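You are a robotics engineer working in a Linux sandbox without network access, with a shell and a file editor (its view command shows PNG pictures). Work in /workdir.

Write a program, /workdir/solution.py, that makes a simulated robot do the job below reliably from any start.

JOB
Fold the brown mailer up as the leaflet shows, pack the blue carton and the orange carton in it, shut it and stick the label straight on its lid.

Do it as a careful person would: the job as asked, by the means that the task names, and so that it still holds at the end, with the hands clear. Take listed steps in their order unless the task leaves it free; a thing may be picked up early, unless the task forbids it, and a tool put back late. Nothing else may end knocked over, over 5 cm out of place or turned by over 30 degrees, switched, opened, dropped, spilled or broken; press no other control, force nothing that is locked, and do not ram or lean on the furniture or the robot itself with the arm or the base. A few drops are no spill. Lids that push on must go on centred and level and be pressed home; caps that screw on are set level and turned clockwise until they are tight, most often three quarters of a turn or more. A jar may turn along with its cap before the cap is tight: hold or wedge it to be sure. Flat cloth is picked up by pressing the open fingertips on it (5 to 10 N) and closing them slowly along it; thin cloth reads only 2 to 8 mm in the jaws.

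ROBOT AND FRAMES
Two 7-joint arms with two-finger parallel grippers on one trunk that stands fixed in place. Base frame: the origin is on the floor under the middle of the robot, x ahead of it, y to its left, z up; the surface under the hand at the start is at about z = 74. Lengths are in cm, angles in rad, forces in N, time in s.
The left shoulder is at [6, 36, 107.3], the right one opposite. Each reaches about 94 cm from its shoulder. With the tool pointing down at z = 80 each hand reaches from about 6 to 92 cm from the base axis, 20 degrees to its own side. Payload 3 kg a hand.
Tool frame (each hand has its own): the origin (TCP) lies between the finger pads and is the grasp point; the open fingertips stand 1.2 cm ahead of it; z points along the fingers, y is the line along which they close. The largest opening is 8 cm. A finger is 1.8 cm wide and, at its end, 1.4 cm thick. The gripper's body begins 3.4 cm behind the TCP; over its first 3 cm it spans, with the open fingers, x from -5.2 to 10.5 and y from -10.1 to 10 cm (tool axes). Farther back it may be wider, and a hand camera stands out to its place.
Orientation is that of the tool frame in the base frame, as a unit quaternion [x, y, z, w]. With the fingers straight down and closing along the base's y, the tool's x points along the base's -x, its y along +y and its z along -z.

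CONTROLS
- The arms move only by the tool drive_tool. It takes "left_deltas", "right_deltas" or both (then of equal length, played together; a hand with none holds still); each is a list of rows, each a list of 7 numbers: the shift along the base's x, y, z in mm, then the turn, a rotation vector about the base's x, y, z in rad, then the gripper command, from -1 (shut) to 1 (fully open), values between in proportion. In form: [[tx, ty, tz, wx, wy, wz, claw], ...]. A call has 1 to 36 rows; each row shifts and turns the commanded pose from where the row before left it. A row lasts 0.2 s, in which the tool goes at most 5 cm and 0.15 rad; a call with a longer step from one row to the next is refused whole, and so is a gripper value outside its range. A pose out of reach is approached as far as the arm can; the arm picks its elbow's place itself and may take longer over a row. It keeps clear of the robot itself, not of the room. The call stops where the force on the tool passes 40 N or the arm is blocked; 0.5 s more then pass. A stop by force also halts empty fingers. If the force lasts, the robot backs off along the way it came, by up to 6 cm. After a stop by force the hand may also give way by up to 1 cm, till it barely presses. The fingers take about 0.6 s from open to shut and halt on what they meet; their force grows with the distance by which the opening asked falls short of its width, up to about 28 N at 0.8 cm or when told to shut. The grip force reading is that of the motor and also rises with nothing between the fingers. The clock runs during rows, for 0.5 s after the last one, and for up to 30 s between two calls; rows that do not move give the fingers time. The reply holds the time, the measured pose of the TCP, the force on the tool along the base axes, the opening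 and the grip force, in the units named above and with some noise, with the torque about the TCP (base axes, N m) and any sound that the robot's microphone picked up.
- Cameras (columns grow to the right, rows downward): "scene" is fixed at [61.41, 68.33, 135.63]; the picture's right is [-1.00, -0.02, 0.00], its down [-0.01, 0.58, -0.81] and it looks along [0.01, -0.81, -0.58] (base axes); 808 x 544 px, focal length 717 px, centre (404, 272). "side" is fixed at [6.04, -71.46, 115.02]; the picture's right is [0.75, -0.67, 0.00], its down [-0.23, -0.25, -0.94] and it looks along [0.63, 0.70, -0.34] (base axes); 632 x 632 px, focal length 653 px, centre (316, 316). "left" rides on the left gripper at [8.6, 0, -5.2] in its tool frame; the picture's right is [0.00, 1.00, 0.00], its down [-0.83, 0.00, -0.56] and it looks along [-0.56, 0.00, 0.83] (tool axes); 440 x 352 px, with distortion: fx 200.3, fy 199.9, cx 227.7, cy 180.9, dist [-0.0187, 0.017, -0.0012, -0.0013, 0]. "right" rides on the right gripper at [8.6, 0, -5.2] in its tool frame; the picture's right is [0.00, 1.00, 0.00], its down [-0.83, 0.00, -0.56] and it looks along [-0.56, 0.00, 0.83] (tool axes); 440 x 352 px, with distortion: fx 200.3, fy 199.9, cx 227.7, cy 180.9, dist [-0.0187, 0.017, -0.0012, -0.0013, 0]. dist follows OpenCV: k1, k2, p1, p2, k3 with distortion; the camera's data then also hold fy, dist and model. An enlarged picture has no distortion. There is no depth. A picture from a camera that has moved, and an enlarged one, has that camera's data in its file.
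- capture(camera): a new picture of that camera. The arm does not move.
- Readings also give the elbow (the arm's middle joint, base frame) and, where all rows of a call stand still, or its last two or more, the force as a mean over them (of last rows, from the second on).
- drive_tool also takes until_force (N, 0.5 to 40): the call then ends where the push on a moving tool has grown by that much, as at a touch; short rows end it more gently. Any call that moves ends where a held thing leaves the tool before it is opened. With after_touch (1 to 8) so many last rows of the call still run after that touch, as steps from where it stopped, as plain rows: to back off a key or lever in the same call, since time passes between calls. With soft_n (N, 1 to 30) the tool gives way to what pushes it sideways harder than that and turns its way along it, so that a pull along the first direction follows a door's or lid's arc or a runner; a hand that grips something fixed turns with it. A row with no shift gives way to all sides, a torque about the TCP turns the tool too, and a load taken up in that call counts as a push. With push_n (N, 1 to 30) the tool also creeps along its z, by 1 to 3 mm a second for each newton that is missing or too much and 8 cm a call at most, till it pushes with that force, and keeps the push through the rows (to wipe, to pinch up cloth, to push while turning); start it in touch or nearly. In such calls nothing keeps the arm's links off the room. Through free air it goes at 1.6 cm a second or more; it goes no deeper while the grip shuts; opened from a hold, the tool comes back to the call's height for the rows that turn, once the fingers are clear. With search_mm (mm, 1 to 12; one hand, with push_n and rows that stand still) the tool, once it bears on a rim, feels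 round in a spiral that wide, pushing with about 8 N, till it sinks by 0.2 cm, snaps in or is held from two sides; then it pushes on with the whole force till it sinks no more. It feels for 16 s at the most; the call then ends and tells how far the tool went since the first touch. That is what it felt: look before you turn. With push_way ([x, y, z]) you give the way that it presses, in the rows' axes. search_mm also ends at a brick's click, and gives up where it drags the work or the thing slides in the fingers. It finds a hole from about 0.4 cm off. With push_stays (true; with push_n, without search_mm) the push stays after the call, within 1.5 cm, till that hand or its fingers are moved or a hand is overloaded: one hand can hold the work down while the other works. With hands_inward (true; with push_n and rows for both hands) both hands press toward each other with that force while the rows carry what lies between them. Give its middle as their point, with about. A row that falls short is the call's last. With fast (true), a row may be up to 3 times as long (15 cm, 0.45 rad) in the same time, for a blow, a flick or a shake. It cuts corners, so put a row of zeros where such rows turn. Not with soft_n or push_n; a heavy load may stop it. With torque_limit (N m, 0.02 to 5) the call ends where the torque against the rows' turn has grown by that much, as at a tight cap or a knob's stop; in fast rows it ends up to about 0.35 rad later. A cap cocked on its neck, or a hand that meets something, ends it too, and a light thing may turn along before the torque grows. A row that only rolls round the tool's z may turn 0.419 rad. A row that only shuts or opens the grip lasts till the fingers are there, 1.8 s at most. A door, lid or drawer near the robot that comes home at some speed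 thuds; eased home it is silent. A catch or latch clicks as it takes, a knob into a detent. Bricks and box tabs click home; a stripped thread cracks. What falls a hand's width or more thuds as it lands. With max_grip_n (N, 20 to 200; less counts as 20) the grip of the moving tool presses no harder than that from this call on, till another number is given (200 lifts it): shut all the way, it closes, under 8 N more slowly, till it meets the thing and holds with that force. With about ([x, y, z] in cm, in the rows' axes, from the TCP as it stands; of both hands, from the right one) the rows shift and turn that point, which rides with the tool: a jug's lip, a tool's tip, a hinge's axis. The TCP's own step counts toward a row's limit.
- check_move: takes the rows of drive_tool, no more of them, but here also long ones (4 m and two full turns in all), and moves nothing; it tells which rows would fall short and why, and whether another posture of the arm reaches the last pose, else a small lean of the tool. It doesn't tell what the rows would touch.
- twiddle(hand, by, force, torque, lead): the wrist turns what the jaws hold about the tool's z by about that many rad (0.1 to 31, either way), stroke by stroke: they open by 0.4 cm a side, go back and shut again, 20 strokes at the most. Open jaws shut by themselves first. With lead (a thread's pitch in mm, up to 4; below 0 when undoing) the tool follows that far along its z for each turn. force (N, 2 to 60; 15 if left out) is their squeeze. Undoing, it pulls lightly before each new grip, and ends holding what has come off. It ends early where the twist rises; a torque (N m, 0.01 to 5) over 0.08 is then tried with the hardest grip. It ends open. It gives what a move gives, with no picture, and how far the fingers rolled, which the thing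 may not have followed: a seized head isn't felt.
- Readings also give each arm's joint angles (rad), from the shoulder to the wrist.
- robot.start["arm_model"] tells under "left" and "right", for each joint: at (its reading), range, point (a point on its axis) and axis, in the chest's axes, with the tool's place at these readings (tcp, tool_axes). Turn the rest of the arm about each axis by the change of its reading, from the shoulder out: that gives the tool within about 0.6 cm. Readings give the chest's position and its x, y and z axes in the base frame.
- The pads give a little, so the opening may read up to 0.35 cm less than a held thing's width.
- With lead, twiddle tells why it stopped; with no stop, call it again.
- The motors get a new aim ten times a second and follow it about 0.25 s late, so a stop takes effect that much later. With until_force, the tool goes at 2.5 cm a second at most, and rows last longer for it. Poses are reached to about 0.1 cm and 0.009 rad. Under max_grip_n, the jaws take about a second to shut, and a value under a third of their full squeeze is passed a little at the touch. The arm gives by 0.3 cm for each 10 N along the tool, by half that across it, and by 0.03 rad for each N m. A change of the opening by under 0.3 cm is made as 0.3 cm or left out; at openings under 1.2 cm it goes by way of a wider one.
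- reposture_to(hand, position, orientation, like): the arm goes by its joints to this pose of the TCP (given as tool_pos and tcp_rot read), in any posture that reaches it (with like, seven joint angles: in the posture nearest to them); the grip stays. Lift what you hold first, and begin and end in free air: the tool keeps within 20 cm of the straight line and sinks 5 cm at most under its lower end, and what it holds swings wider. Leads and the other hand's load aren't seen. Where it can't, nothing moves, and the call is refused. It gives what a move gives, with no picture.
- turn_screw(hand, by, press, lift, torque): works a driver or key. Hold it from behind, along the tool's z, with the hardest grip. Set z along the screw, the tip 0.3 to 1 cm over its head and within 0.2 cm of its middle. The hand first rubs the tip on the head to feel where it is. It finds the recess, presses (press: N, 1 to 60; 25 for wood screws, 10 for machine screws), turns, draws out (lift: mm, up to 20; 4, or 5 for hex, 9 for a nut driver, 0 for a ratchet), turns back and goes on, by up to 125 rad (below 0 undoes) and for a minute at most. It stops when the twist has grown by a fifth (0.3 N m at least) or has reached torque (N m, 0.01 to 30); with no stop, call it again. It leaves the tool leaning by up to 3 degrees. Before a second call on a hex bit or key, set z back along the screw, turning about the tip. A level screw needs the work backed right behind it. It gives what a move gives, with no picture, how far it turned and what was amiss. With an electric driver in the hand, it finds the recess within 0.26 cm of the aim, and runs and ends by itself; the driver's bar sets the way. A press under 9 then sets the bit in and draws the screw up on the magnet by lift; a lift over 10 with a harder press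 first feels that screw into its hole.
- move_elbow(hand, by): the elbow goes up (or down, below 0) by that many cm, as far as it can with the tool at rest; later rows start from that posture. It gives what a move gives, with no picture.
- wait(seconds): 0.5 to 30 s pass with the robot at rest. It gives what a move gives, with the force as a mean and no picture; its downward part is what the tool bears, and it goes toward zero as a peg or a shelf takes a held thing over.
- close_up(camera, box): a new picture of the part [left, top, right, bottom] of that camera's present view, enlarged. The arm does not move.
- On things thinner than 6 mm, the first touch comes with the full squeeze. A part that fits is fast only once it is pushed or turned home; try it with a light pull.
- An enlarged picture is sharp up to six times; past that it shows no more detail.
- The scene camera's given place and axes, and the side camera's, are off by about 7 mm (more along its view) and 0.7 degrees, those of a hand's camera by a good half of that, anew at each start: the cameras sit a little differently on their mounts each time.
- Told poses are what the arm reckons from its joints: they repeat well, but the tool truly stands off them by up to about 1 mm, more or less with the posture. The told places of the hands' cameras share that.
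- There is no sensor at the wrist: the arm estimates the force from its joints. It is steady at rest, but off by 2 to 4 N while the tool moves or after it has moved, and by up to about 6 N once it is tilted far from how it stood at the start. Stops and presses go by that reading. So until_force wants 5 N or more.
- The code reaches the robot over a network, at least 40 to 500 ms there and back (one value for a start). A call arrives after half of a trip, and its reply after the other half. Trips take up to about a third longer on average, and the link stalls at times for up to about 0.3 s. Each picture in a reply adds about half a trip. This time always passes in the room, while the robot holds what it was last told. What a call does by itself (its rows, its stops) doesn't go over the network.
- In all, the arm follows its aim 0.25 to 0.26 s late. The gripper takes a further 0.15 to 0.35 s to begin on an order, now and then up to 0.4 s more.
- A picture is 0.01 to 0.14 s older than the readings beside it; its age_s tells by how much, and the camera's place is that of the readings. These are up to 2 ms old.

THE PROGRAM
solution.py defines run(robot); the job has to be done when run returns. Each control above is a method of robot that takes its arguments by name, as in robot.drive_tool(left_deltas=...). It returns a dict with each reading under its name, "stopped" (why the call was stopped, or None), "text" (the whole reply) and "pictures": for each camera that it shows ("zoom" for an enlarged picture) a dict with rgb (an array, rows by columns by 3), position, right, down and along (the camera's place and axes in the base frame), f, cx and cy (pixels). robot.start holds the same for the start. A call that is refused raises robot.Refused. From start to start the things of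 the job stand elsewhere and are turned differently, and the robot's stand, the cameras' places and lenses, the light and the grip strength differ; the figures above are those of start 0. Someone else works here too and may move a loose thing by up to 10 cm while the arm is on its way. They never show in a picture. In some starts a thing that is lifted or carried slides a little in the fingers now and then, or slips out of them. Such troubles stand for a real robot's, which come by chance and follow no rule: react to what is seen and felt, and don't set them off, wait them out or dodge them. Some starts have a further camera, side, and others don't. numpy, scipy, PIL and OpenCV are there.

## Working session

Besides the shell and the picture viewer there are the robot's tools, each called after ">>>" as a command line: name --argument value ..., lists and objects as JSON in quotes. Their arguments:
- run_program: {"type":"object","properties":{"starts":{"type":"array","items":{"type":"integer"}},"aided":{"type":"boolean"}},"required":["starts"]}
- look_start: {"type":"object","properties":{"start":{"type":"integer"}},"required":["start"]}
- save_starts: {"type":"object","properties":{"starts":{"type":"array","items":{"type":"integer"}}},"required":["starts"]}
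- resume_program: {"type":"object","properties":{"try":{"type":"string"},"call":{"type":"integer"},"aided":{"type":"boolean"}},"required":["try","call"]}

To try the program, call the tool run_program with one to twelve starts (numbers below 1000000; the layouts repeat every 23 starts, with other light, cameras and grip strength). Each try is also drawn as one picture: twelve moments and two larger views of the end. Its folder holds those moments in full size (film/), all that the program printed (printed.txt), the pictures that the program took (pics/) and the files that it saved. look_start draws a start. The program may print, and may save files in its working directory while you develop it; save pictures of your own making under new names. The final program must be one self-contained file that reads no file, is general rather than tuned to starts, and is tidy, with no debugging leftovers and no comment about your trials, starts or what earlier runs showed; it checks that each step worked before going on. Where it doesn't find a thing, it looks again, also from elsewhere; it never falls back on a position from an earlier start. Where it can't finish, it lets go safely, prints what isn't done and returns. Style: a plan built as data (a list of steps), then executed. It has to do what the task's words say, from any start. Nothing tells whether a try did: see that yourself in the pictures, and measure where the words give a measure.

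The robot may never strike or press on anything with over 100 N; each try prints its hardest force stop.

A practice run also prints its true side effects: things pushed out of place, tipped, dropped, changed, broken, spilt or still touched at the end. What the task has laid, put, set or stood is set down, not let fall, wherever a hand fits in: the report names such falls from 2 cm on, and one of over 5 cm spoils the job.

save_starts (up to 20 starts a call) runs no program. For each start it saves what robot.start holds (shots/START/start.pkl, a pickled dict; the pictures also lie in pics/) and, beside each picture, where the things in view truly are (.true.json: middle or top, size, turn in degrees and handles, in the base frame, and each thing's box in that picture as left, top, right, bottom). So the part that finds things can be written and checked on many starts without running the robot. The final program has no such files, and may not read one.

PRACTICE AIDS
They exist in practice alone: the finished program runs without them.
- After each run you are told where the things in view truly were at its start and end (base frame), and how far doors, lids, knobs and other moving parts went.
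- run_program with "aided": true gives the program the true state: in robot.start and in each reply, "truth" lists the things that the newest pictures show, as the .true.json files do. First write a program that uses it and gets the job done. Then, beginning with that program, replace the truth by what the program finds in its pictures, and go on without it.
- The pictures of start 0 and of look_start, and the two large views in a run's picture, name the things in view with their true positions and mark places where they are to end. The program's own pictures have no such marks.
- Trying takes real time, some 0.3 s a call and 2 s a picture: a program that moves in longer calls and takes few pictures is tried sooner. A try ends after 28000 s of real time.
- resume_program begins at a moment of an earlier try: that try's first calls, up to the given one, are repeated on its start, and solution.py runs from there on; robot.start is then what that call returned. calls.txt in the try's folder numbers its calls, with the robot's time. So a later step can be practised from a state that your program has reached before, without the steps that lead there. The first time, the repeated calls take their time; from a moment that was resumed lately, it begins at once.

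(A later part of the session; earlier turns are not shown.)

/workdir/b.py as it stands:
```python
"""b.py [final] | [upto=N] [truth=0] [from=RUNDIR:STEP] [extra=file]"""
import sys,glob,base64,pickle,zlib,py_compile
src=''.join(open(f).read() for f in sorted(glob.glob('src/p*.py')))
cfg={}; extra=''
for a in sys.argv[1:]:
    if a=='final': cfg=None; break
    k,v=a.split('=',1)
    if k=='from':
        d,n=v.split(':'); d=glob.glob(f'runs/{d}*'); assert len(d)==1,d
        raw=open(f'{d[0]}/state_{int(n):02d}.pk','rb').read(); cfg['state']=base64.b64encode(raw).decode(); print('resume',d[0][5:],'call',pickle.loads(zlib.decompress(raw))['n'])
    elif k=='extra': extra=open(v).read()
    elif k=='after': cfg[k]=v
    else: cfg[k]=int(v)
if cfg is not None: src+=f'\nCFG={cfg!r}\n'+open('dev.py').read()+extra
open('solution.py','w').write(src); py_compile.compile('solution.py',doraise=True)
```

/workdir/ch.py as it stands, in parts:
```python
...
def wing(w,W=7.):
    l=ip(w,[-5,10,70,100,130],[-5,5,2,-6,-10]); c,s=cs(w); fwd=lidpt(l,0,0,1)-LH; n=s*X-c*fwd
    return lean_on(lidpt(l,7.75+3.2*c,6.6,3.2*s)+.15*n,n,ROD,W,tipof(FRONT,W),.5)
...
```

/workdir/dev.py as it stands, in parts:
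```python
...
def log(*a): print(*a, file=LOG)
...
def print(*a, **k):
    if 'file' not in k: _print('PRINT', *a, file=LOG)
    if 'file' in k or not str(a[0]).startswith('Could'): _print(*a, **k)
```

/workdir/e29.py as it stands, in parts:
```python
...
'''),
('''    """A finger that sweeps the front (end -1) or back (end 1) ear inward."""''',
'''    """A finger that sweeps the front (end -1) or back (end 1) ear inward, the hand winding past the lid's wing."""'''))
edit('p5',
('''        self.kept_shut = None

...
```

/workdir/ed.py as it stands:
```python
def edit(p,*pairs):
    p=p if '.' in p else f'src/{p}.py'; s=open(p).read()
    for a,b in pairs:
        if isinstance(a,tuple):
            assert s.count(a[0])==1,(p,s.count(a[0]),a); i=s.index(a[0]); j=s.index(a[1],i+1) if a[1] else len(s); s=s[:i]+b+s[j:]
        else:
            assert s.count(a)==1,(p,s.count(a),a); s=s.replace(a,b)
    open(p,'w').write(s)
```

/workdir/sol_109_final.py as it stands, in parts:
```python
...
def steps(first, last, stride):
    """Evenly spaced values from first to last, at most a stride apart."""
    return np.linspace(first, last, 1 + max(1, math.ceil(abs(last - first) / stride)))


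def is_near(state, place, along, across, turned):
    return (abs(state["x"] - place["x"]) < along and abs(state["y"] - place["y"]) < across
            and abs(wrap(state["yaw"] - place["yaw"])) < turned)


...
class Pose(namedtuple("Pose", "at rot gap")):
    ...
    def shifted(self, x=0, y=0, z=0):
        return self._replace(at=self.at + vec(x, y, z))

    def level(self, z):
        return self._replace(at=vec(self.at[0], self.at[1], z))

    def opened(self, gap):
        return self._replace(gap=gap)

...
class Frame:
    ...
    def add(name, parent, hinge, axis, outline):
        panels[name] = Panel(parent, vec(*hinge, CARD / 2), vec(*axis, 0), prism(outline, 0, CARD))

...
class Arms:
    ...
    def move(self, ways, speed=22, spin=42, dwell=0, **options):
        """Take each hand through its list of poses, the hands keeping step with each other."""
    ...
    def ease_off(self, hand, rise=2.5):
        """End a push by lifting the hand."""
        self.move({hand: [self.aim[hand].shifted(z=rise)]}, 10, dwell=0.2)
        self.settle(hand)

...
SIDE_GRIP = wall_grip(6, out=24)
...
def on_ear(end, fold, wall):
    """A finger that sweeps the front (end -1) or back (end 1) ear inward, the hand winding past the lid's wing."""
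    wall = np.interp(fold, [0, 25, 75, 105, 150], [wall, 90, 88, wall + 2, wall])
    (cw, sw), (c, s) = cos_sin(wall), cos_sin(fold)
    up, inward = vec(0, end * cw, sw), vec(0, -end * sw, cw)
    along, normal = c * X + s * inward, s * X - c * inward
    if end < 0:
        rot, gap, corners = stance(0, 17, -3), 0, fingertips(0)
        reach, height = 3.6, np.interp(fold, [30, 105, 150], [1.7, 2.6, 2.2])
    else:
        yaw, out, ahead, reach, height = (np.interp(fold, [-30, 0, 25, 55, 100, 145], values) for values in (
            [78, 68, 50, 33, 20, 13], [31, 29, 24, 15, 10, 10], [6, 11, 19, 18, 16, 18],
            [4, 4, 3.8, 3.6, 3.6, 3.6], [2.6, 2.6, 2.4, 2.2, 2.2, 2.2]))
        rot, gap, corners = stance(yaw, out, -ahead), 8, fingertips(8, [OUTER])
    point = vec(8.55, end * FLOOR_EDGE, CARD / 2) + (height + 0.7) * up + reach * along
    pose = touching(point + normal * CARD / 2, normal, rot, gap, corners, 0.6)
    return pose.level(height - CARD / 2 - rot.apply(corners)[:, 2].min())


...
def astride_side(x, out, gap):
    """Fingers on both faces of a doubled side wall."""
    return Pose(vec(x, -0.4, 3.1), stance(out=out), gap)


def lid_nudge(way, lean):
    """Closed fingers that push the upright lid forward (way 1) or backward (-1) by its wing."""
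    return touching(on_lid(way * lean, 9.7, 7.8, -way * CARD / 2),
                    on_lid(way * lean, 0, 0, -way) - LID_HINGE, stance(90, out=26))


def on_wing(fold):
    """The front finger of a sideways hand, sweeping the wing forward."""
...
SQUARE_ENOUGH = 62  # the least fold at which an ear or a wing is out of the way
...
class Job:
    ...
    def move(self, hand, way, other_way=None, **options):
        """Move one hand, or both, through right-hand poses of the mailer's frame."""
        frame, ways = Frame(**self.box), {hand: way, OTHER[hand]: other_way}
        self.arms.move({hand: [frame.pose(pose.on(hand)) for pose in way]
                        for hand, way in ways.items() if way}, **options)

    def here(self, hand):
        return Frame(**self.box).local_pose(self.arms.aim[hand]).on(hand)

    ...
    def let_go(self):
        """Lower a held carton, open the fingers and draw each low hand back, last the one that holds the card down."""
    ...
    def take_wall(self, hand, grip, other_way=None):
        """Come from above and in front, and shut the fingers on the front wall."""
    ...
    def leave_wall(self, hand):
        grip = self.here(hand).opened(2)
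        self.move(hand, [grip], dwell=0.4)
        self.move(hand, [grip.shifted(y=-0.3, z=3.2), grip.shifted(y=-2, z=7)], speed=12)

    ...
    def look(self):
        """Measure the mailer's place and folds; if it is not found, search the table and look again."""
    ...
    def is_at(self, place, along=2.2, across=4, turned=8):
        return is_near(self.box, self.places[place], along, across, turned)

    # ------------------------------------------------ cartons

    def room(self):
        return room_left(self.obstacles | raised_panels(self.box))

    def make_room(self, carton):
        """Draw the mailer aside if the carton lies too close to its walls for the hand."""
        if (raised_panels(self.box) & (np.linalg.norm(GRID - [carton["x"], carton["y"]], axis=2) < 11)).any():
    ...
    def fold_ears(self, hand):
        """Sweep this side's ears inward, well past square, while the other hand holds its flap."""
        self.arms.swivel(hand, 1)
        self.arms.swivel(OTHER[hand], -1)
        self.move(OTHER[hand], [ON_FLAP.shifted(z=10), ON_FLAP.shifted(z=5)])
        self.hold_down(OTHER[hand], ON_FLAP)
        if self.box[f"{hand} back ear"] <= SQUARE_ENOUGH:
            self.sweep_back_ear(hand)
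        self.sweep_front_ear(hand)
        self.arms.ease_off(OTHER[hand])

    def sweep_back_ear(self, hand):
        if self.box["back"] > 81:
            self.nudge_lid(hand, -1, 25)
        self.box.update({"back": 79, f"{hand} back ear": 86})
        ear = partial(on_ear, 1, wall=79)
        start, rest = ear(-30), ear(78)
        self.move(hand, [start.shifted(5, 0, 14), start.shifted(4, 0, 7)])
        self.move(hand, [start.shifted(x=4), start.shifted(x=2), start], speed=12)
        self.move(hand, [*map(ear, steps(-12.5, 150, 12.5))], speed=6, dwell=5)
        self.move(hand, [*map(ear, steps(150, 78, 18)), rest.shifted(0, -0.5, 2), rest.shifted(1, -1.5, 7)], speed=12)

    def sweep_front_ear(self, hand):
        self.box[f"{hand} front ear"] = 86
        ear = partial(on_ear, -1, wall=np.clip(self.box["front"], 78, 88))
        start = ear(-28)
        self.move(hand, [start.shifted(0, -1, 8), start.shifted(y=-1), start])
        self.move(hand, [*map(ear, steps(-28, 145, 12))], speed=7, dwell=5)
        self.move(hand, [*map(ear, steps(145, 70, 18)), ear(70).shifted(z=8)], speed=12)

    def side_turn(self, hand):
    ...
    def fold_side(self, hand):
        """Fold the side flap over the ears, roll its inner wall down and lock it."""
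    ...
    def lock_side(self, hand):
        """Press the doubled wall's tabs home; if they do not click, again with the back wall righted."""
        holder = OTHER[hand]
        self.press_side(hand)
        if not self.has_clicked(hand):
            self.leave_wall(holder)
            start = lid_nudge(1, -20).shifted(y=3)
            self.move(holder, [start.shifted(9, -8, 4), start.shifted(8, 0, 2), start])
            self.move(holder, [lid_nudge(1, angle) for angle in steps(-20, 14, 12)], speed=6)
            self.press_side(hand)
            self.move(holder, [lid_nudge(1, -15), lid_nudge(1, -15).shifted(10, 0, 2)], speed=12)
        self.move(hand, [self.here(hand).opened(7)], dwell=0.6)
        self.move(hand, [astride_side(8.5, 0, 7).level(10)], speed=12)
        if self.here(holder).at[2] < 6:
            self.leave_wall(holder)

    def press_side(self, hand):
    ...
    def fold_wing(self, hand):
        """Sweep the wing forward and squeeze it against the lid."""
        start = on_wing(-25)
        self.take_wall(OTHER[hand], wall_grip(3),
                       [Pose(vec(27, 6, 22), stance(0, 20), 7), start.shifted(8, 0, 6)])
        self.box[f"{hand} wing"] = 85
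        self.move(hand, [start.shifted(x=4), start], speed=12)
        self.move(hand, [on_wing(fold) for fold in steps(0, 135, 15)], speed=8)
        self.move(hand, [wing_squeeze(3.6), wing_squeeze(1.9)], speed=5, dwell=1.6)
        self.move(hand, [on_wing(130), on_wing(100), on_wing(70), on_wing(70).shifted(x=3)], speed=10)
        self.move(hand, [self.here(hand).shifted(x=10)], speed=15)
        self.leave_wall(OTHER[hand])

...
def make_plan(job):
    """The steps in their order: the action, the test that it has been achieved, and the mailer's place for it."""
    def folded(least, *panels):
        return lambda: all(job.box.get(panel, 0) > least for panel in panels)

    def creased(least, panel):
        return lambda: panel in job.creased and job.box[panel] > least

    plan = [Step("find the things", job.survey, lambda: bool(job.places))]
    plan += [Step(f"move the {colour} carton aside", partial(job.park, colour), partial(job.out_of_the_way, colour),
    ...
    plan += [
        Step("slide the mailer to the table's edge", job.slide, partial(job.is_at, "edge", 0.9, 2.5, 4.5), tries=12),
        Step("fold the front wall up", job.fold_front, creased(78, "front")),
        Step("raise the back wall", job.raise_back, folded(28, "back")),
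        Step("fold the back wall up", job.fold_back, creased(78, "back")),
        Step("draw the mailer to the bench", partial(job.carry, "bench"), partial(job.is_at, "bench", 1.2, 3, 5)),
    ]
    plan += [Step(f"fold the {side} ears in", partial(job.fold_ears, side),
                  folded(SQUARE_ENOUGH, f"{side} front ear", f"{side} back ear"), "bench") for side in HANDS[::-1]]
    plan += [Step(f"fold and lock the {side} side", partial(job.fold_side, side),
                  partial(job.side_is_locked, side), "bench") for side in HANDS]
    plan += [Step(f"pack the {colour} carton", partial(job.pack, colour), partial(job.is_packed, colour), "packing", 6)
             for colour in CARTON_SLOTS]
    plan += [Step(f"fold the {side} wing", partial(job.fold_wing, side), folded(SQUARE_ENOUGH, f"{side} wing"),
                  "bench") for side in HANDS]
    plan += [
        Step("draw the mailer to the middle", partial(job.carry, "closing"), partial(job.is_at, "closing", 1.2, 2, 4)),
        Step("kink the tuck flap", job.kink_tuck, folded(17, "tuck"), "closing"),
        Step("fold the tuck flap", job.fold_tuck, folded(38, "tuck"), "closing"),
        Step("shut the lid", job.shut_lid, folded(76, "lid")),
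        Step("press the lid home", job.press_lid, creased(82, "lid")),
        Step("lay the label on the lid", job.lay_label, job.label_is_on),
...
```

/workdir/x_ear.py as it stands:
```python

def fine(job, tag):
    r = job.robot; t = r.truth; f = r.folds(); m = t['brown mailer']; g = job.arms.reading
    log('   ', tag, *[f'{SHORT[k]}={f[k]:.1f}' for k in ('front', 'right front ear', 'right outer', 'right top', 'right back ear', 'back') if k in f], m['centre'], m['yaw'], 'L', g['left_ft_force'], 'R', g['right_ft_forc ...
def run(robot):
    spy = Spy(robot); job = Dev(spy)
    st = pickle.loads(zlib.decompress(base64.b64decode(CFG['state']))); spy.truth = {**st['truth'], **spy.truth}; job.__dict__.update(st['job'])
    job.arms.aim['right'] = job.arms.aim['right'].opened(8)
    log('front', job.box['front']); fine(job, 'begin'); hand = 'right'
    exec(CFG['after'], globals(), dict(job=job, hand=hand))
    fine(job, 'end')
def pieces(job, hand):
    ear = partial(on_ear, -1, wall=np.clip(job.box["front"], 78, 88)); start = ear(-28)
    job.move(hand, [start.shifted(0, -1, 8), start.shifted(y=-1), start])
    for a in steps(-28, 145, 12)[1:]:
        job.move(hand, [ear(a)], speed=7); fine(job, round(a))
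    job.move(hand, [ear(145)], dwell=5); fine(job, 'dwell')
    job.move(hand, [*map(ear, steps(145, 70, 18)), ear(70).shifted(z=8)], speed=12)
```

```bash
cd /workdir; cp -r src src_109; python3 - <<'E'
from ed import edit
edit('p6',("        reach, height = 3.6, np.interp(fold, [30, 105, 150], [1.7, 2.6, 2.2])","        reach, height = (np.interp(fold, [5, 105, 150], values) for values in ([4.1, 3.6, 3.6], [0.9, 2.6, 2.2]))"))
E
python3 b.py from=111_start439:8 extra=x_ear.py 'after=pieces(job,hand)'
```

```text
resume 111_start439 call 140
```

>>> resume_program --try "111_start439" --call 155 --aided true

```text
start 439: the program ran to its end; ended at 366 s after 18 calls; force stops 0; side effects: pk mailer left inner is still touched; picture: runs/113_start439/film.png
truly, at the start (base frame, cm): brown mailer middle [58.9, -1.4, 74.1], turned -84.0 degrees; blue carton middle [77.7, -18.1, 75.1], turned 65.0 degrees; brown mailer inside top [59.3, -1.3, 74.3], turned -84.0 degrees; orange carton middle [58.6, -36.1, 75.1], turned 85.0 degrees; label middle [63.8, 31.1, 81.5], turned -115.0 degrees; label feeder middle [67.9, 29.2, 77.7], turned -115.0 degrees; brown mailer left inner wall middle [57.0, 16.0, 74.1], turned to 0.0 degrees (shut 90.0, open 0.0); brown mailer left wall top middle [57.3, 13.1, 74.1], turned to 0.0 degrees (shut 90.0, open 0.0); brown mailer left outer wall middle [57.6, 10.1, 74.1], turned to -0.0 degrees (shut 90.0, open 0.0); brown mailer left back ear middle [65.5, 10.3, 74.1], turned to 0.0 degrees (shut 90.0, open 0.0); brown mailer left front ear middle [49.8, 8.6, 74.1], turned to -0.0 degrees (shut 90.0, open 0.0); brown mailer right front ear middle [52.2, -13.0, 74.1], turned to -0.0 degrees (shut 90.0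, open 0.0); brown mailer right inner wall middle [60.7, -18.7, 74.1], turned to 0.0 degrees (shut 90.0, open 0.0); brown mailer right wall top middle [60.4, -15.8, 74.1], turned to 0.0 degrees (shut 90.0, open 0.0); brown mailer right outer wall middle [60.1, -12.8, 74.1], turned to -0.0 degrees (shut 90.0, open 0.0); brown mailer left lid wing middle [73.8, 10.0, 74.1], turned to 0.0 degrees (shut 90.0, open 0.0)
truly, at the end (base frame, cm): brown mailer middle [58.4, -8.2, 74.2], turned -90.0 degrees; blue carton middle [76.7, -32.9, 75.1], turned 91.0 degrees; brown mailer inside top [58.8, -8.2, 74.3], turned -90.0 degrees; orange carton middle [58.7, -42.0, 75.1], turned 90.0 degrees; label middle [63.8, 31.1, 81.5], turned -115.0 degrees; brown mailer left inner wall middle [58.3, 9.2, 74.1], turned to 0.4 degrees (shut 90.0, open 0.0); brown mailer left wall top middle [58.3, 6.3, 74.1], turned to -0.3 degrees (shut 90.0, open 0.0); brown mailer left outer wall middle [58.3, 3.3, 74.2], turned to -0.0 degrees (shut 90.0, open 0.0); brown mailer right front ear middle [54.9, -16.9, 77.0], turned to 84.6 degrees (shut 90.0, open 0.0); brown mailer left front ear middle [52.0, 2.6, 76.5], turned to -12.7 degrees (shut 90.0, open 0.0); brown mailer left back ear middle [65.1, 2.5, 76.5], turned to -22.8 degrees (shut 90.0, open 0.0); brown mailer right lid wing middle [65.6, -17.7, 84.7], turned to 7.6 degrees (shut 90.0, open 0.0); brown mailer right back ear middle [62.0, -16.7, 77.1], turned to 89.7 degrees (shut 90.0, open 0.0); brown mailer right outer wall middle [58.5, -19.7, 74.2], turned to -0.0 degrees (shut 90.0, open 0.0); brown mailer right wall top middle [58.5, -22.7, 74.2], turned to 0.4 degrees (shut 90.0, open 0.0); brown mailer right inner wall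 middle [58.5, -25.6, 74.2], turned to 0.2 degrees (shut 90.0, open 0.0)
truly, parts that move: brown mailer left inner wall turns from 90 (shut) to 0 (open) degrees: 0 at the start, 0 to 0.5 on the way, 0.4 at the end; brown mailer left wall top turns from 90 (shut) to 0 (open) degrees: 0 at the start, -0.4 to 0 on the way, -0.3 at the end; brown mailer left outer wall turns from 90 (shut) to 0 (open) degrees: -0 at the start, -0 to 1.9 on the way, -0 at the end; brown mailer left back ear turns from 90 (shut) to 0 (open) degrees: 0 at the start, -22.8 to 0 on the way, -22.8 at the end; brown mailer left front ear turns from 90 (shut) to 0 (open) degrees: -0 at the start, -12.7 to -0 on the way, -12.7 at the end; brown mailer right front ear turns from 90 (shut) to 0 (open) degrees: -0 at the start, -12.7 to 144.8 on the way, 84.6 at the end; brown mailer right inner wall turns from 90 (shut) to 0 (open) degrees: 0 at the start, 0 to 0.2 on the way, 0.2 at the end; brown mailer right wall top turns from 90 (shut) to 0 (open) degrees: 0 at the start, 0 to 0.4 on the way, 0.4 at the end
```

```bash
cd /workdir; grep "^    \|front" runs/113_start439/log.txt | cut -c1-200
```

```text
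front 86.04192739103303
    begin fw=85.6 Rfe=-12.7 Ro=0.0 Rt=0.1 Rbe=89.7 bw=88.9 [58.3, -8.2, 74.2] -90.0 L [-1.7, 1.8, 15.8] R [0.2, -0.3, -0.9]
    -16 fw=85.6 Rfe=-12.7 Ro=-0.0 Rt=0.4 Rbe=89.7 bw=88.9 [58.3, -8.2, 74.2] -90.0 L [-1.8, 1.9, 15.7] R [-0.9, -0.9, 0.6]
    -5 fw=85.8 Rfe=-4.1 Ro=-0.0 Rt=0.4 Rbe=89.7 bw=88.9 [58.3, -8.2, 74.2] -90.0 L [-1.7, 2.0, 15.9] R [-0.9, -0.1, 0.7]
    7 fw=89.4 Rfe=7.2 Ro=-0.0 Rt=0.4 Rbe=89.7 bw=88.9 [58.3, -8.2, 74.2] -90.0 L [-1.6, 2.0, 15.8] R [-1.2, 0.0, -0.3]
    18 fw=89.3 Rfe=17.7 Ro=-0.0 Rt=0.4 Rbe=89.7 bw=88.9 [58.3, -8.2, 74.2] -90.0 L [-1.7, 2.0, 16.1] R [-1.8, -0.7, -0.6]
    30 fw=89.3 Rfe=28.6 Ro=-0.0 Rt=0.4 Rbe=89.7 bw=88.9 [58.4, -8.2, 74.2] -90.0 L [-0.8, 1.1, 14.6] R [-1.5, -1.3, 0.3]
    41 fw=89.3 Rfe=39.6 Ro=-0.0 Rt=0.4 Rbe=89.7 bw=88.9 [58.4, -8.2, 74.3] -90.0 L [-1.2, 1.4, 15.5] R [-3.5, -1.9, 0.6]
    53 fw=89.3 Rfe=52.3 Ro=-0.0 Rt=0.4 Rbe=89.7 bw=88.9 [58.4, -8.2, 74.3] -90.0 L [-1.6, 1.7, 15.6] R [-0.7, -2.1, 0.1]
    64 fw=89.2 Rfe=62.8 Ro=-0.0 Rt=0.4 Rbe=89.7 bw=88.9 [58.4, -8.2, 74.4] -90.0 L [-1.6, 1.7, 15.6] R [-2.2, -0.5, 0.4]
    76 fw=89.2 Rfe=75.5 Ro=-0.0 Rt=0.4 Rbe=89.7 bw=88.9 [58.4, -8.2, 74.5] -90.0 L [-1.6, 1.4, 15.8] R [-1.7, -1.4, -0.1]
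    87 fw=88.1 Rfe=86.9 Ro=-0.0 Rt=0.4 Rbe=89.7 bw=88.9 [58.4, -8.2, 74.4] -90.0 L [-1.6, 1.7, 15.7] R [-1.4, -2.7, -1.0]
    99 fw=87.8 Rfe=98.1 Ro=-0.0 Rt=0.4 Rbe=89.7 bw=88.9 [58.4, -8.2, 74.5] -90.0 L [-1.5, 1.7, 15.4] R [-1.6, -1.6, -0.8]
    110 fw=87.6 Rfe=110.4 Ro=-0.0 Rt=0.4 Rbe=89.7 bw=88.9 [58.4, -8.2, 74.4] -90.0 L [-1.6, 1.4, 15.9] R [-0.7, -2.4, -0.6]
    122 fw=87.3 Rfe=122.5 Ro=-0.0 Rt=0.4 Rbe=89.7 bw=88.9 [58.4, -8.2, 74.3] -90.0 L [-1.4, 1.1, 15.4] R [-1.1, -3.1, -0.4]
    133 fw=84.2 Rfe=133.6 Ro=-0.0 Rt=0.4 Rbe=89.7 bw=88.9 [58.4, -8.2, 74.2] -90.0 L [-1.6, 1.6, 15.8] R [-0.9, -2.2, -0.1]
    145 fw=83.9 Rfe=144.8 Ro=-0.0 Rt=0.4 Rbe=89.7 bw=79.4 [58.4, -8.2, 74.2] -90.0 L [-1.5, 1.4, 15.3] R [0.6, -1.9, -0.6]
    dwell fw=83.8 Rfe=144.6 Ro=-0.0 Rt=0.4 Rbe=89.7 bw=79.4 [58.4, -8.2, 74.2] -90.0 L [-1.7, 1.9, 15.9] R [0.7, -1.6, -0.5]
    end fw=83.8 Rfe=84.6 Ro=-0.0 Rt=0.4 Rbe=89.7 bw=79.4 [58.4, -8.2, 74.2] -90.0 L [-1.0, 1.3, 14.9] R [-0.2, -1.4, 0.3]
```

```bash
cd /workdir; for d in runs/109_* runs/110_* runs/104_* runs/100_*; do if grep -q Could $d/printed.txt; then echo $d; grep Could $d/printed.txt | cut -c1-170; fi; done; sed -n 296,357p src/p8.py; python3 - <<'E'
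import glob
for d in sorted(glob.glob('runs/109_*')+glob.glob('runs/110_*')):
    L=[l.split() for l in open(d+'/calls.txt')]; seq=''.join({'drive_tool':'d','capture':'c','reposture_to':'r'}.get(l[3],'?') for l in L if len(l)>3)
    import re
    print(d[5:],[len(m) for m in re.findall(r'rrdc(d+)',seq)])
E
```

```text
runs/109_start438
Could not pack the blue carton this time: the carton is not in the fingers.
Could not pack the blue carton this time: the carton is not in the fingers.
runs/109_start439
Could not fold the right ears in this time: stopped in row 15 (left hand): the force on the tool passed its limit at 40 N (the readings are from after the stop); the comm
runs/109_start443
Could not move the orange carton aside this time: the carton is not in the fingers.
runs/109_start447
Could not slide the mailer to the table's edge this time: stopped in row 15 (left hand): the force on the tool changed by as much as was asked; the commanded pose now lie
runs/110_start451
Could not pack the blue carton this time: the carton is not in the fingers.
runs/110_start454
Could not slide the mailer to the table's edge this time: stopped in row 27 (left hand): the force on the tool passed its limit at 40 N (the readings are from after the s
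Could not slide the mailer to the table's edge this time: stopped in row 7 (left hand): the force on the tool changed by as much as was asked; the commanded pose now lies
runs/110_start455
Could not slide the mailer to the table's edge this time: stopped in row 10 (left hand): the force on the tool changed by as much as was asked; the commanded pose now lie
Could not slide the mailer to the table's edge this time: stopped in row 8 (left hand): the force on the tool changed by as much as was asked; the commanded pose now lies
runs/110_start457
Could not fold the right ears in this time: stopped in row 15 (left hand): the force on the tool passed its limit at 40 N (the readings are from after the stop); the comm
Could not fold and lock the right side this time: stopped in row 3 (right hand): the force on the tool passed its limit at 44 N (the readings are from after the stop); th
runs/110_start458
Could not slide the mailer to the table's edge this time: stopped in row 33 (right hand): the force on the tool changed by as much as was asked; the commanded pose now li
runs/104_start412
Could not slide the mailer to the table's edge this time: stopped in row 36 (right hand): the force on the tool passed its limit at 40 N (the readings are from after the 
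Could not fold and lock the right side this time: a pose is out of reach.
Could not fold and lock the right side this time: stopped in row 11 (right hand): the force on the tool passed its limit at 47 N (the readings are from after the stop); t
Could not fold and lock the right side this time: stopped in row 11 (right hand): the force on the tool passed its limit at 44 N (the readings are from after the stop); t
runs/104_start414
Could not move the orange carton aside this time: the carton is not in the fingers.
runs/104_start415
Could not move the blue carton aside this time: the carton is not in the fingers.
Could not move the blue carton aside this time: the carton is not in the fingers.
Could not pack the orange carton this time: the carton is not in the fingers.
runs/104_start418
Could not raise the back wall this time: the mailer has moved.
Could not raise the back wall this time: the mailer has moved.
Could not raise the back wall this time: the mailer has moved.
runs/104_start419
Could not raise the back wall this time: stopped in row 6 (left hand): the force on the tool passed its limit at 45 N (the readings are from after the stop); the commande
runs/104_start422
Could not pack the blue carton this time: a finger has landed on the carton.
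runs/100_start424
Could not pack the blue carton this time: the carton is not in the fingers.
Could not kink the tuck flap this time: stopped in row 18 (left hand): the force on the tool passed its limit at 40 N (the readings are from after the stop); the commande
runs/100_start425
Could not pack the blue carton this time: the carton is not in the fingers.
runs/100_start427
Could not press the lid home this time: the mailer has moved.
runs/100_start428
Could not slide the mailer to the table's edge this time: stopped in row 5 (left hand): the force on the tool passed its limit at 40 N (the readings are from after the st
Could not slide the mailer to the table's edge this time: stopped in row 4 (left hand): the force on the tool passed its limit at 46 N (the readings are from after the st
Could not slide the mailer to the table's edge this time: stopped in row 4 (left hand): the force on the tool passed its limit at 53 N (the readings are from after the st
runs/100_start429
Could not fold the right ears in this time: stopped in row 12 (right hand): the force on the tool passed its limit at 40 N (the readings are from after the stop); the com
runs/100_start430
Could not move the blue carton aside this time: the carton is not in the fingers.
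runs/100_start432
Could not pack the blue carton this time: the carton is not in the fingers.
runs/100_start433
Could not press the lid home this time: the mailer has moved.
Could not press the lid home this time: the mailer has moved.
Could not press the lid home this time: the mailer has moved.
runs/100_start435
Could not pack the blue carton this time: the carton is not in the fingers.
Could not press the lid home this time: the mailer has moved.
            pusher = goal.opened(0).shifted(x=4.3, z=0.2)
            self.move("right", [pusher.shifted(z=2.5), pusher, pusher.shifted(x=slot + 3.65 - pusher.at[0]),
                                pusher.shifted(x=-1.5)], speed=8)
        self.move("right", [self.here("right").level(8), goal.shifted(y=-2).level(14).opened(8)])

    # ------------------------------------------------ the folds

    def slide(self):
        """Cage the flat mailer between two fingertips and slide it toward the table's edge."""
        cage, route = choose_slide(self.box, self.places["edge"], room_left(self.obstacles))

        def poses(states, slack):
            holds = {hand: in_nook(states, *hold, slack) for hand, hold in cage.items()}
            return {hand: [hold._replace(at=at) for at in hold.at] for hand, hold in holds.items()}

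        for hand in set(HANDS) - set(cage):
            self.arms.move({hand: [Pose(vec(45, -40 * SIGN[hand], TABLE_HEIGHT + 32), attitude(45 * SIGN[hand]), 8)]})
        self.arms.move({hand: [pose.shifted(z=17), pose.shifted(z=9)] for hand, (pose,) in poses(route[:1], 0.9).items()})
        self.confirm(*cage)
        landing = poses([self.box], 0.9)
        self.arms.move({hand: [pose.shifted(z=0.55)] for hand, (pose,) in landing.items()}, 12)
        rises = {}
        for hand, (pose,) in landing.items():
            self.arms.feel(hand, pose.shifted(z=-0.55), 0.6)
            rises[hand] = max(self.arms.pose(hand).at[2] - pose.at[2], 0.04) + SOLE_CLEARANCE
            self.arms.move({hand: [pose.shifted(z=rises[hand])]})
        if max(rises.values()) > 0.8 * CARD + SOLE_CLEARANCE:
            raise Trouble("a finger has landed on the mailer")
        self.arms.move({hand: [pose.shifted(z=rises[hand]) for pose in way + poses(route[-1:], 0.7)[hand]]
                        for hand, way in poses(route, 0.2).items()}, 2.5, until_force=28)
        self.box.update(route[-1])

    def fold_front(self):
        """Fold the overhanging front wall well past upright, so that it springs back to upright."""
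        hand, fold = "right" if self.box["y"] > 0 else "left", self.box.get("front", 0)
        rest, start = on_card(1.5, 1.5, stance(180, back=26)), ramp(fold - 12)
        self.move(hand, [start.shifted(10, -6, 16), start.shifted(0, -6, 10)],
                  [rest.shifted(10, 0, 14), rest.shifted(z=5)])
        self.hold_down(OTHER[hand], rest, 20)
        self.move(hand, [start.shifted(y=-4), start], speed=15)
        self.box.update({"front": 85, "left front ear": -15, "right front ear": -15})
        self.move(hand, [*map(ramp, steps(fold, 140, 10))], speed=3)
        self.arms.press(hand, 24, 7)
        self.creased.add("front")
        self.arms.ease_off(hand, 1.5)
        self.move(hand, [self.here(hand).shifted(0, -1.5, 1.5), ramp(80).shifted(0, -3, 6)], speed=12)
        self.arms.ease_off(OTHER[hand])

    def raise_back(self):
        """Tilt the mailer by its front wall, get a finger under the lid, and raise the back wall."""
        grip, start = wall_grip(3, self.box["front"]), behind_lid(26)
        self.take_wall("left", grip, [Pose(vec(25, 14, 16), stance(), 0), start.shifted(7, 0, 4)])
        self.move("left", [grip.turned(about(Y, tilt), 20 * X) for tilt in (6, 12, 17)],
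                  [start.shifted(x=6)], speed=8, dwell=0.4)
        self.box.update({"back": 42, "lid": 5, "left wing": 0, "right wing": 5})
        self.move("right", [start], speed=8)
        resting = grip.turned(about(X, 13), vec(0, -FLOOR_EDGE, -0.2))
        self.move("left", [resting], speed=5, dwell=0.2)
        self.move("left", [resting.opened(3)], dwell=0.4)
        self.move("left", [resting.opened(3).shifted(y=-1.5).level(10), ON_FLOOR.shifted(z=9)], speed=15)
        self.move("left", [ON_FLOOR.shifted(z=2.2)], speed=10)
        self.arms.feel("left", Frame(**self.box).pose(ON_FLOOR.shifted(z=-0.6).on("left")))
109_start436 [17, 14, 26, 26]
109_start437 [17, 14, 26, 26]
109_start438 [17, 14, 26, 26]
109_start439 [19, 9, 14, 26, 27]
109_start440 [17, 14, 26, 26]
109_start441 [17, 14, 26, 26]
109_start442 [17, 14, 26, 26]
109_start443 [17, 14, 26, 26]
109_start444 [17, 14, 27, 26]
109_start445 [17, 14, 26, 26]
109_start446 [17, 14, 26, 26]
109_start447 [17, 14, 26, 27]
110_start448 [17, 14, 26, 26]
110_start449 [17, 14, 26, 26]
110_start450 [17, 14, 26, 27]
110_start451 [17, 14, 26, 26]
110_start452 [17, 14, 26, 27]
110_start453 [17, 14, 26, 26]
110_start454 [17, 14, 26, 26]
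110_start455 [17, 14, 26, 27]
110_start456 [17, 17, 26, 27]
110_start457 [19, 14, 26, 33, 19, 31]
110_start458 [17, 14, 26, 26]
```

```bash
cd /workdir; cat src/p7.py
```

```text
# ---------------------------------------------------------------- where to work

FACING = -90
OVERHANG_SETBACK = 6.7
BENCH_DISTANCES = (57, 58.5, 61)
SPIN_CENTRE = vec(0, 6.3, 0)
NOOKS = {"front": (13.55, -5.3), "back": (13.55, 5.3), "tuck": (7.25, 21.15)}
NOOK_PAIRS = [("front", "back"), ("back", "front"), ("front", "tuck"), ("tuck", "front")]
HAND_OUTLINE = np.array([(x, y, -3.4) for x in (-2.9, 2.9) for y in steps(-10.3, 10.3, 2.5)]
                        + [(x, y, -5) for x in steps(-5.3, 11.3, 2.5) for y in (-1.5, 1.5)])
SOLE_CLEARANCE = 0.13
SOLE = np.array([(x, y, 1.2) for x in steps(-0.9, 0.9, 0.15) for y in steps(-1.35, 1.35, 0.15)])

# What the mailer and the hands sweep over, at the table's edge and at the bench: first
# at the height of tall things, then at the height of the cartons.
EDGE_SWEEP = [rectangle(-31, 0, -3, 3), rectangle(-25, 22, -11, 11), rectangle(0, 32, 0, 28)]
BENCH_SWEEP = [rectangle(-31, 31, -7, 5), rectangle(-26, 26, -13, 13), rectangle(0, 30, 0, 22)]
CLOSING_SWEEP = [rectangle(-11, 11, -13, 13), rectangle(0, 20, 0, 22)]
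EDGE_LOW_SWEEP = [rectangle(0, 28, 10, 20.5)]
CARRY_SWEEP = [rectangle(-21, 21, -6, 7)]
BENCH_LOW_SWEEP = [rectangle(-20, 21, -13, 16), rectangle(0, 30, -3.5, 2.5)]


def room_left(taken):
    return ndimage.distance_transform_edt(~taken) * CELL


def raised_panels(box):
    return footprint([corners for corners in mailer_solids(box) if corners[:, 2].max() > box["z"] + 3])


def swept(outlines, *states):
    """The cells under these outlines as their frame goes straight from state to state."""
    return footprint([np.vstack([Frame(**state).point(prism(outline, 0, 0)) for state in states])
                      for outline in outlines])


def slide_route(box, site):
    """The flat mailer's states as it is shifted, turned on a spot within easy reach, and put on the site."""
    def line(first, last):
        return np.linspace(first, last, 1 + math.ceil(np.linalg.norm(last - first) / 1.5))

    start, end = (Frame(**state).point(SPIN_CENTRE) for state in (box, site))
    turn = wrap(site["yaw"] - box["yaw"])
    spot = end - X * np.clip(end[0] - 55, 0, 6) * (abs(turn) > 15)
    marks = [(centre, box["yaw"]) for centre in line(start, spot)]
    marks += [(spot, box["yaw"] + angle) for angle in steps(0, turn, 4)[1:]]
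    marks += [(centre, box["yaw"] + turn) for centre in line(spot, end)[1:]]
    return [dict(zip("xyz", centre - about(Z, yaw).apply(SPIN_CENTRE)), yaw=yaw) for centre, yaw in marks]


def slide_sweep(box, site):
    flat = np.vstack([panel.corners for panel in PANELS.values()])
    return footprint([Frame(**state).point(flat) for state in slide_route(box, site)])


def closing_place(site, bench, obstacles):
    """A free place near the bench at which the left hand reaches over the upright lid."""
    places = [dict(bench, x=max(site["x"], BENCH_DISTANCES[0]), y=y) for y in range(-9, 11)]
    return min(places, key=lambda place: ((swept(CLOSING_SWEEP, place) & obstacles).sum()
                                          + abs(place["y"] - max(bench["y"], -5)) / 2))


def carton_keep_out(site, bench):
    """Where no carton may lie: in the way of the folding, or to be fetched past the upright lid."""
    lid = Frame(**bench).point([12, 6, 0])[:2] - shoulder("right")
    out = GRID - shoulder("right")
    reach = np.linalg.norm(out, axis=2)
    along, beside = out @ lid / reach, out @ [lid[1], -lid[0]] / reach
    return (swept(EDGE_LOW_SWEEP, site) | swept(CARRY_SWEEP, site, bench) | swept(BENCH_LOW_SWEEP, bench)
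            | ((along < reach) & (beside < 6)) | (reach > 83) | (reach < 35))


def carton_with(margin):
    return block(CARTON[0] + 2 * margin, CARTON[1] + 2 * margin, CARTON[2])


def lies_clear(carton, keep_out):
    return not (footprint(carton_with(0.3)(carton)) & keep_out).any()


def parking_place(colour, cartons, keep_out, table, room):
    """The nearest place for this carton off the cells to be kept free, and what speaks against it."""
    carton = cartons[colour]
    others = footprint([carton_with(2)(other)[0] for name, other in cartons.items() if name != colour])
    drawbacks = (keep_out + 20 * (others | ~table)) * CELL ** 2
    costs = np.array([covered(drawbacks, carton_with(1), yaw) for yaw in (0, 90)])
    costs += np.linalg.norm(GRID - [carton["x"], carton["y"]], axis=2) / 30 + (12 - room).clip(0)
    costs += 5 * (np.linalg.norm(GRID - shoulder("right"), axis=2) - 75).clip(0)
    turn, *cell = np.unravel_index(costs.argmin(), costs.shape)
    return dict(zip("xy", GRID[tuple(cell)]), z=carton["z"], yaw=90 * turn), costs.min()


def choose_sites(box, edge, table, obstacles, cartons):
    """The mailer's place at the table's edge, its place for the later folds, and the cells they need."""
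    choices, room = [], room_left(obstacles)
    for y in (*range(-30, -1, 2), *range(2, 15, 2)):
        site = dict(x=edge + OVERHANG_SETBACK, y=y, z=box["z"], yaw=FACING)
        on_the_way = slide_sweep(box, site)
        for x in {max(site["x"], x) for x in BENCH_DISTANCES}:
            bench = dict(site, x=x)
            blocked = (on_the_way | swept(EDGE_SWEEP, site) | swept(BENCH_SWEEP, site, bench)) & obstacles
            keep_out, places = on_the_way | carton_keep_out(site, bench) | ~table, dict(cartons)
            cost = blocked.sum() / 2 + 0.3 * abs(abs(y) - 8) + 0.5 * abs(x - 58)
            for colour in cartons:
                if not lies_clear(cartons[colour], keep_out):
                    places[colour], drawback = parking_place(colour, places, keep_out, table, room)
                    cost += 1 + 2 * drawback
            choices.append((cost, site, bench, keep_out))
    return min(choices, key=lambda choice: choice[0])[1:]


def comfort(hand, pose, room):
    """By about how many cm a low hand keeps within reach and off tall things; it may have many places."""
    reach = np.linalg.norm(pose.at[..., :2] - shoulder(hand), axis=-1)
    yaw = yaw_and_lean(hand, pose.rot)[0] * SIGN[hand]
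    clearance = value_at(room, pose.at[..., None, :] + pose.rot.apply(HAND_OUTLINE)).min(-1)
    margin = np.min([reach - 30, spare_reach(hand, pose) - 1.2, clearance - 1], 0)
    return np.minimum(margin, min(yaw + 50, 225 - yaw) / 5)


def in_nook(states, nook, side, rot, slack):
    """Closed fingertips on the table, in a concave corner of the flat mailer, for each of its states."""
    sole = rot.apply(SOLE)
    depth = sole[:, 2].min()
    sole = sole[sole[:, 2] < depth + 0.2] * [1, 1, 0]
    corner = vec(SIGN[side] * NOOKS[nook][0], NOOKS[nook][1], 0)
    x, y, z, yaw = np.array([[state[name] for name in ("x", "y", "z", "yaw")] for state in states]).T
    turns = Rotation.from_rotvec(np.outer(np.radians(yaw), Z)).as_matrix()
    outward = np.sign(corner)
    offsets = outward * (slack - (sole @ turns * outward).min(1))
    return Pose(np.c_[x, y, z - depth] + np.einsum("nij,nj->ni", turns, corner + offsets), rot, 0)


def stretch_kept(margins):
    """For how many states the margins stay positive, and the least margin among them."""
    margins = np.minimum.accumulate(margins)
    return (margins >= 0).sum(), margins[margins >= 0].min(initial=3)


def best_hold(route, room, hand, nook, side, rots=None):
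    """The hold in this nook that the hand can keep longest, with its margins and places."""
    holds = []
    for rot in rots or [attitude(SIGN[hand] * yaw) for yaw in (0, 30, 60, 90, 120, 150, 180, -30)]:
        pose = in_nook(route, nook, side, rot, 0.9)
        margins = comfort(hand, pose, room)
        holds.append((stretch_kept(margins), (nook, side, rot), margins, pose.at[:, :2]))
    return max(holds, key=lambda hold: hold[0])[1:]


def choose_cage(route, room):
    """The two opposite nooks by which the hands take the mailer farthest along its route.

    Returns each hand's nook, side and orientation, and the part of the route that they cover.
    """
    def beside_arm(hand, own, other):
        arm, out = own - shoulder(hand), other - shoulder(hand)
        return SIGN[hand] * (arm[:, 0] * out[:, 1] - arm[:, 1] * out[:, 0]) / np.linalg.norm(arm, axis=1)

    cages = []
    for nooks, sides in product(NOOK_PAIRS, (HANDS, HANDS[::-1])):
        holds, margins, (left, right) = zip(*map(partial(best_hold, route, room), HANDS, nooks, sides))
        apart = np.maximum(beside_arm("left", left, right), beside_arm("right", right, left))
        cages.append((stretch_kept(np.min([*margins, apart - 17], 0)), dict(zip(HANDS, holds))))
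    (count, _), cage = max(cages, key=lambda cage: cage[0])
    return cage, route[:count]


def choose_slide(box, site, room):
    """A cage if one makes headway; else one finger's short push toward the middle, after which one does."""
    whole = slide_route(box, site)
    cage, route = choose_cage(whole, room)
    if len(route) >= min(len(whole), 4):
        return cage, route
    pushes = []
    for hand, nook, side, lean in product(HANDS, NOOKS, HANDS, (0, 9, 18)):
        way = Frame(**box).turn.apply(SPIN_CENTRE - [SIGN[side] * NOOKS[nook][0], NOOKS[nook][1], 0])
        route = [dict(box, x=box["x"] + x, y=box["y"] + y)
                 for x, y, _ in np.outer(steps(0, 5.5, 1.5), way / np.linalg.norm(way))]
        leaning = [about(Z, math.degrees(math.atan2(way[1], way[0]))) * attitude(yaw, lean) for yaw in (0, 180)]
        hold, margins, _ = best_hold(route, room, hand, nook, side, lean and leaning)
        if margins.min() >= 0 and room[footprint(mailer_solids(route[-1]))].min() > 0:
            onward = choose_cage(slide_route(route[-1], site), room)[1]
            distance = math.hypot(route[-1]["x"] - site["x"], route[-1]["y"] - site["y"])
            pushes.append((len(onward) - lean / 9 - distance, {hand: hold}, route))
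    if not pushes:
        raise Trouble("there is no room for a finger beside the mailer")
    return max(pushes, key=lambda push: push[0])[1:]


def carton_grip(carton, room):
    """The right hand's best grip, in the carton's frame: upright across its short side if possible."""
    def merit(grip):
        pose = Frame(**carton).pose(grip)
        yaw, *lean = yaw_and_lean("right", pose.rot)
        return (min(comfort("right", pose, room), 1) - abs(yaw - 30) / 900
                - np.linalg.norm(lean) / 60 - 0.3 * (grip.gap > CARTON[0]))

    return max((Pose(about(Z, yaw).apply([0, -0.4 + lean / 25, 2 - lean / 150]),
                     about(Z, yaw) * stance(back=lean), CARTON[yaw // 90 % 2])
                for yaw in (0, 90, 180, 270) for lean in (0, 20, 34)), key=merit)
```

```bash
cd /workdir; python3 - <<'E'
from ed import edit
edit('p8',
('''        if self.box[f"{hand} back ear"] <= SQUARE_ENOUGH:
''','''        if not self.is_creased(SQUARE_ENOUGH, f"{hand} back ear"):
'''),
('''        self.move(hand, [*map(ear, steps(-12.5, 150, 12.5))], speed=6, dwell=5)
''','''        self.move(hand, [*map(ear, steps(-12.5, 150, 12.5))], speed=6, dwell=5)
        self.creased.add(f"{hand} back ear")
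'''),
('''        self.move(hand, [*map(ear, steps(-28, 145, 12))], speed=7, dwell=5)
''','''        self.move(hand, [*map(ear, steps(-28, 145, 12))], speed=7, dwell=5)
        self.creased.add(f"{hand} front ear")
'''),
('''speed=5, dwell=1.6)
        self.move(hand, [on_wing(130)''','''speed=5, dwell=1.6)
        self.creased.add(f"{hand} wing")
        self.move(hand, [on_wing(130)'''),
('''        return is_near(self.box, self.places[place], along, across, turned)
''','''        return is_near(self.box, self.places[place], along, across, turned)

    def is_folded(self, least, *panels):
        return all(self.box.get(panel, 0) > least for panel in panels)

    def is_creased(self, least, *panels):
        """The panels have been bent all the way, and are seen to stay folded."""
        return self.creased.issuperset(panels) and self.is_folded(least, *panels)
'''),
('''lid_nudge(1, -15).shifted(10, 0, 2)], speed=12)
        self.move(hand, [self.here(hand).opened(7)], dwell=0.6)
        self.move(hand, [astride_side(8.5, 0, 7).level(10)], speed=12)
        if self.here(holder).at[2] < 6:
            self.leave_wall(holder)
''','''lid_nudge(1, -15).shifted(10, 0, 2)], speed=12)
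            self.take_wall(holder, SIDE_GRIP)
        self.move(hand, [self.here(hand).opened(7)], dwell=0.6)
        self.move(hand, [astride_side(8.5, 0, 7).level(10)], speed=12)
        self.leave_wall(holder)
'''))
edit('p9',
('''    def folded(least, *panels):
        return lambda: all(job.box.get(panel, 0) > least for panel in panels)

    def creased(least, panel):
        return lambda: panel in job.creased and job.box[panel] > least

''','''    folded, creased = (partial(partial, test) for test in (job.is_folded, job.is_creased))
'''),
('''folded(SQUARE_ENOUGH, f"{side} front ear"''','''creased(SQUARE_ENOUGH, f"{side} front ear"'''),
('''folded(SQUARE_ENOUGH, f"{side} wing")''','''creased(SQUARE_ENOUGH, f"{side} wing")'''))
edit('p9',('''    folded, creased = (partial(partial, test) for test in (job.is_folded, job.is_creased))
''','''    def folded(least, *panels):
        return partial(job.is_folded, least, *panels)

    def creased(least, *panels):
        return partial(job.is_creased, least, *panels)

'''))
edit('p6',('''        reach, height = (np.interp(fold, [5, 105, 150], values) for values in ([4.1, 3.6, 3.6], [0.9, 2.6, 2.2]))''',
'''        reach, height = np.interp(fold, [5, 105], [4.1, 3.6]), np.interp(fold, [5, 105, 150], [0.9, 2.6, 2.2])'''),
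('''    """A finger that sweeps the front (end -1) or back (end 1) ear inward, the hand winding past the lid's wing."""''',
'''    """A finger that sweeps the front (end -1) or back (end 1) ear inward.

    In front it starts low and rises, which keeps the ear's tip off the flap; at the back it winds past the lid's wing.
    """'''))
E
cat >> x_ear.py <<'E'
def short(job, hand):
    ear = partial(on_ear, -1, wall=86); start = ear(-28)
    job.move(hand, [start.shifted(0, -1, 8), start.shifted(y=-1), start])
    job.move(hand, [*map(ear, steps(-28, 104, 12)), ear(60), ear(60).shifted(z=8)], speed=7)
    job.arms.ease_off('left')
    job.box.update({'right front ear': 55, 'right back ear': 86, 'back': 79}); job.look()
    try: job.fold_side(hand)
    except Trouble as t: log('TROUBLE', t); job.let_go()
    job.look()
E
python3 b.py from=111_start439:8 extra=x_ear.py scene=0 'after=short(job,hand)'
```

```text
resume 111_start439 call 140
```

>>> resume_program --try "111_start439" --call 155 --aided true

```text
start 439: the program ran to its end; ended at 464 s after 50 calls; force stops 0; side effects: none; picture: runs/114_start439/film.png
truly, at the start (base frame, cm): brown mailer middle [58.9, -1.4, 74.1], turned -84.0 degrees; blue carton middle [77.7, -18.1, 75.1], turned 65.0 degrees; brown mailer inside top [59.3, -1.3, 74.3], turned -84.0 degrees; orange carton middle [58.6, -36.1, 75.1], turned 85.0 degrees; label middle [63.8, 31.1, 81.5], turned -115.0 degrees; label feeder middle [67.9, 29.2, 77.7], turned -115.0 degrees; brown mailer left inner wall middle [57.0, 16.0, 74.1], turned to 0.0 degrees (shut 90.0, open 0.0); brown mailer left wall top middle [57.3, 13.1, 74.1], turned to 0.0 degrees (shut 90.0, open 0.0); brown mailer left outer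 wall middle [57.6, 10.1, 74.1], turned to -0.0 degrees (shut 90.0, open 0.0); brown mailer left back ear middle [65.5, 10.3, 74.1], turned to 0.0 degrees (shut 90.0, open 0.0); brown mailer left front ear middle [49.8, 8.6, 74.1], turned to -0.0 degrees (shut 90.0, open 0.0); brown mailer right front ear middle [52.2, -13.0, 74.1], turned to -0.0 degrees (shut 90.0, open 0.0); brown mailer right inner wall middle [60.7, -18.7, 74.1], turned to 0.0 degrees (shut 90.0, open 0.0); brown mailer right wall top middle [60.4, -15.8, 74.1], turned to 0.0 degrees (shut 90.0, open 0.0); brown mailer right outer wall middle [60.1, -12.8, 74.1], turned to -0.0 degrees (shut 90.0, open 0.0); brown mailer left lid wing middle [73.8, 10.0, 74.1], turned to 0.0 degrees (shut 90.0, open 0.0)
truly, at the end (base frame, cm): brown mailer middle [57.0, -9.3, 74.2], turned -82.0 degrees; blue carton middle [76.7, -32.9, 75.1], turned 91.0 degrees; brown mailer inside top [57.4, -9.2, 74.3], turned -82.0 degrees; orange carton middle [58.7, -42.0, 75.1], turned 90.0 degrees; label middle [63.8, 31.1, 81.5], turned -115.0 degrees; brown mailer right lid wing middle [64.3, -17.9, 84.8], turned to 6.5 degrees (shut 90.0, open 0.0); brown mailer left lid wing middle [61.8, 1.1, 84.8], turned to 1.4 degrees (shut 90.0, open 0.0); label feeder middle [67.9, 29.2, 77.7], turned -115.0 degrees; brown mailer right wall top middle [59.0, -23.1, 74.4], turned to 127.5 degrees (shut 90.0, open 0.0); brown mailer left back ear middle [61.9, 2.2, 76.6], turned to -21.9 degrees (shut 90.0, open 0.0); brown mailer right back ear middle [61.4, -17.1, 76.9], turned to 92.0 degrees (shut 90.0, open 0.0); brown mailer left inner wall middle [54.6, 8.0, 74.3], turned to 1.1 degrees (shut 90.0, open 0.0); brown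 mailer right inner wall middle [58.6, -20.3, 74.6], turned to 54.8 degrees (shut 90.0, open 0.0); brown mailer right outer wall middle [58.6, -20.7, 74.2], turned to -0.1 degrees (shut 90.0, open 0.0); brown mailer right front ear middle [54.9, -18.1, 76.9], turned to 91.4 degrees (shut 90.0, open 0.0); brown mailer tuck flap middle [63.7, -8.3, 92.2], turned to -0.1 degrees (shut 90.0, open 0.0)
truly, parts that move: brown mailer left inner wall turns from 90 (shut) to 0 (open) degrees: 0 at the start, 0 to 1.6 on the way, 1.1 at the end; brown mailer left wall top turns from 90 (shut) to 0 (open) degrees: 0 at the start, -0.4 to 2 on the way, 1.2 at the end; brown mailer left outer wall turns from 90 (shut) to 0 (open) degrees: -0 at the start, -0.1 to 6 on the way, 0.2 at the end; brown mailer left back ear turns from 90 (shut) to 0 (open) degrees: 0 at the start, -22.8 to 0 on the way, -21.9 at the end; brown mailer left front ear turns from 90 (shut) to 0 (open) degrees: -0 at the start, -12.7 to -0 on the way, -12.1 at the end; brown mailer right front ear turns from 90 (shut) to 0 (open) degrees: -0 at the start, -12.7 to 99.2 on the way, 91.4 at the end; brown mailer right inner wall turns from 90 (shut) to 0 (open) degrees: 0 at the start, 0 to 67.9 on the way, 54.8 at the end; brown mailer right wall top turns from 90 (shut) to 0 (open) degrees: 0 at the start, 0 to 154.4 on the way, 127.5 at the end
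```

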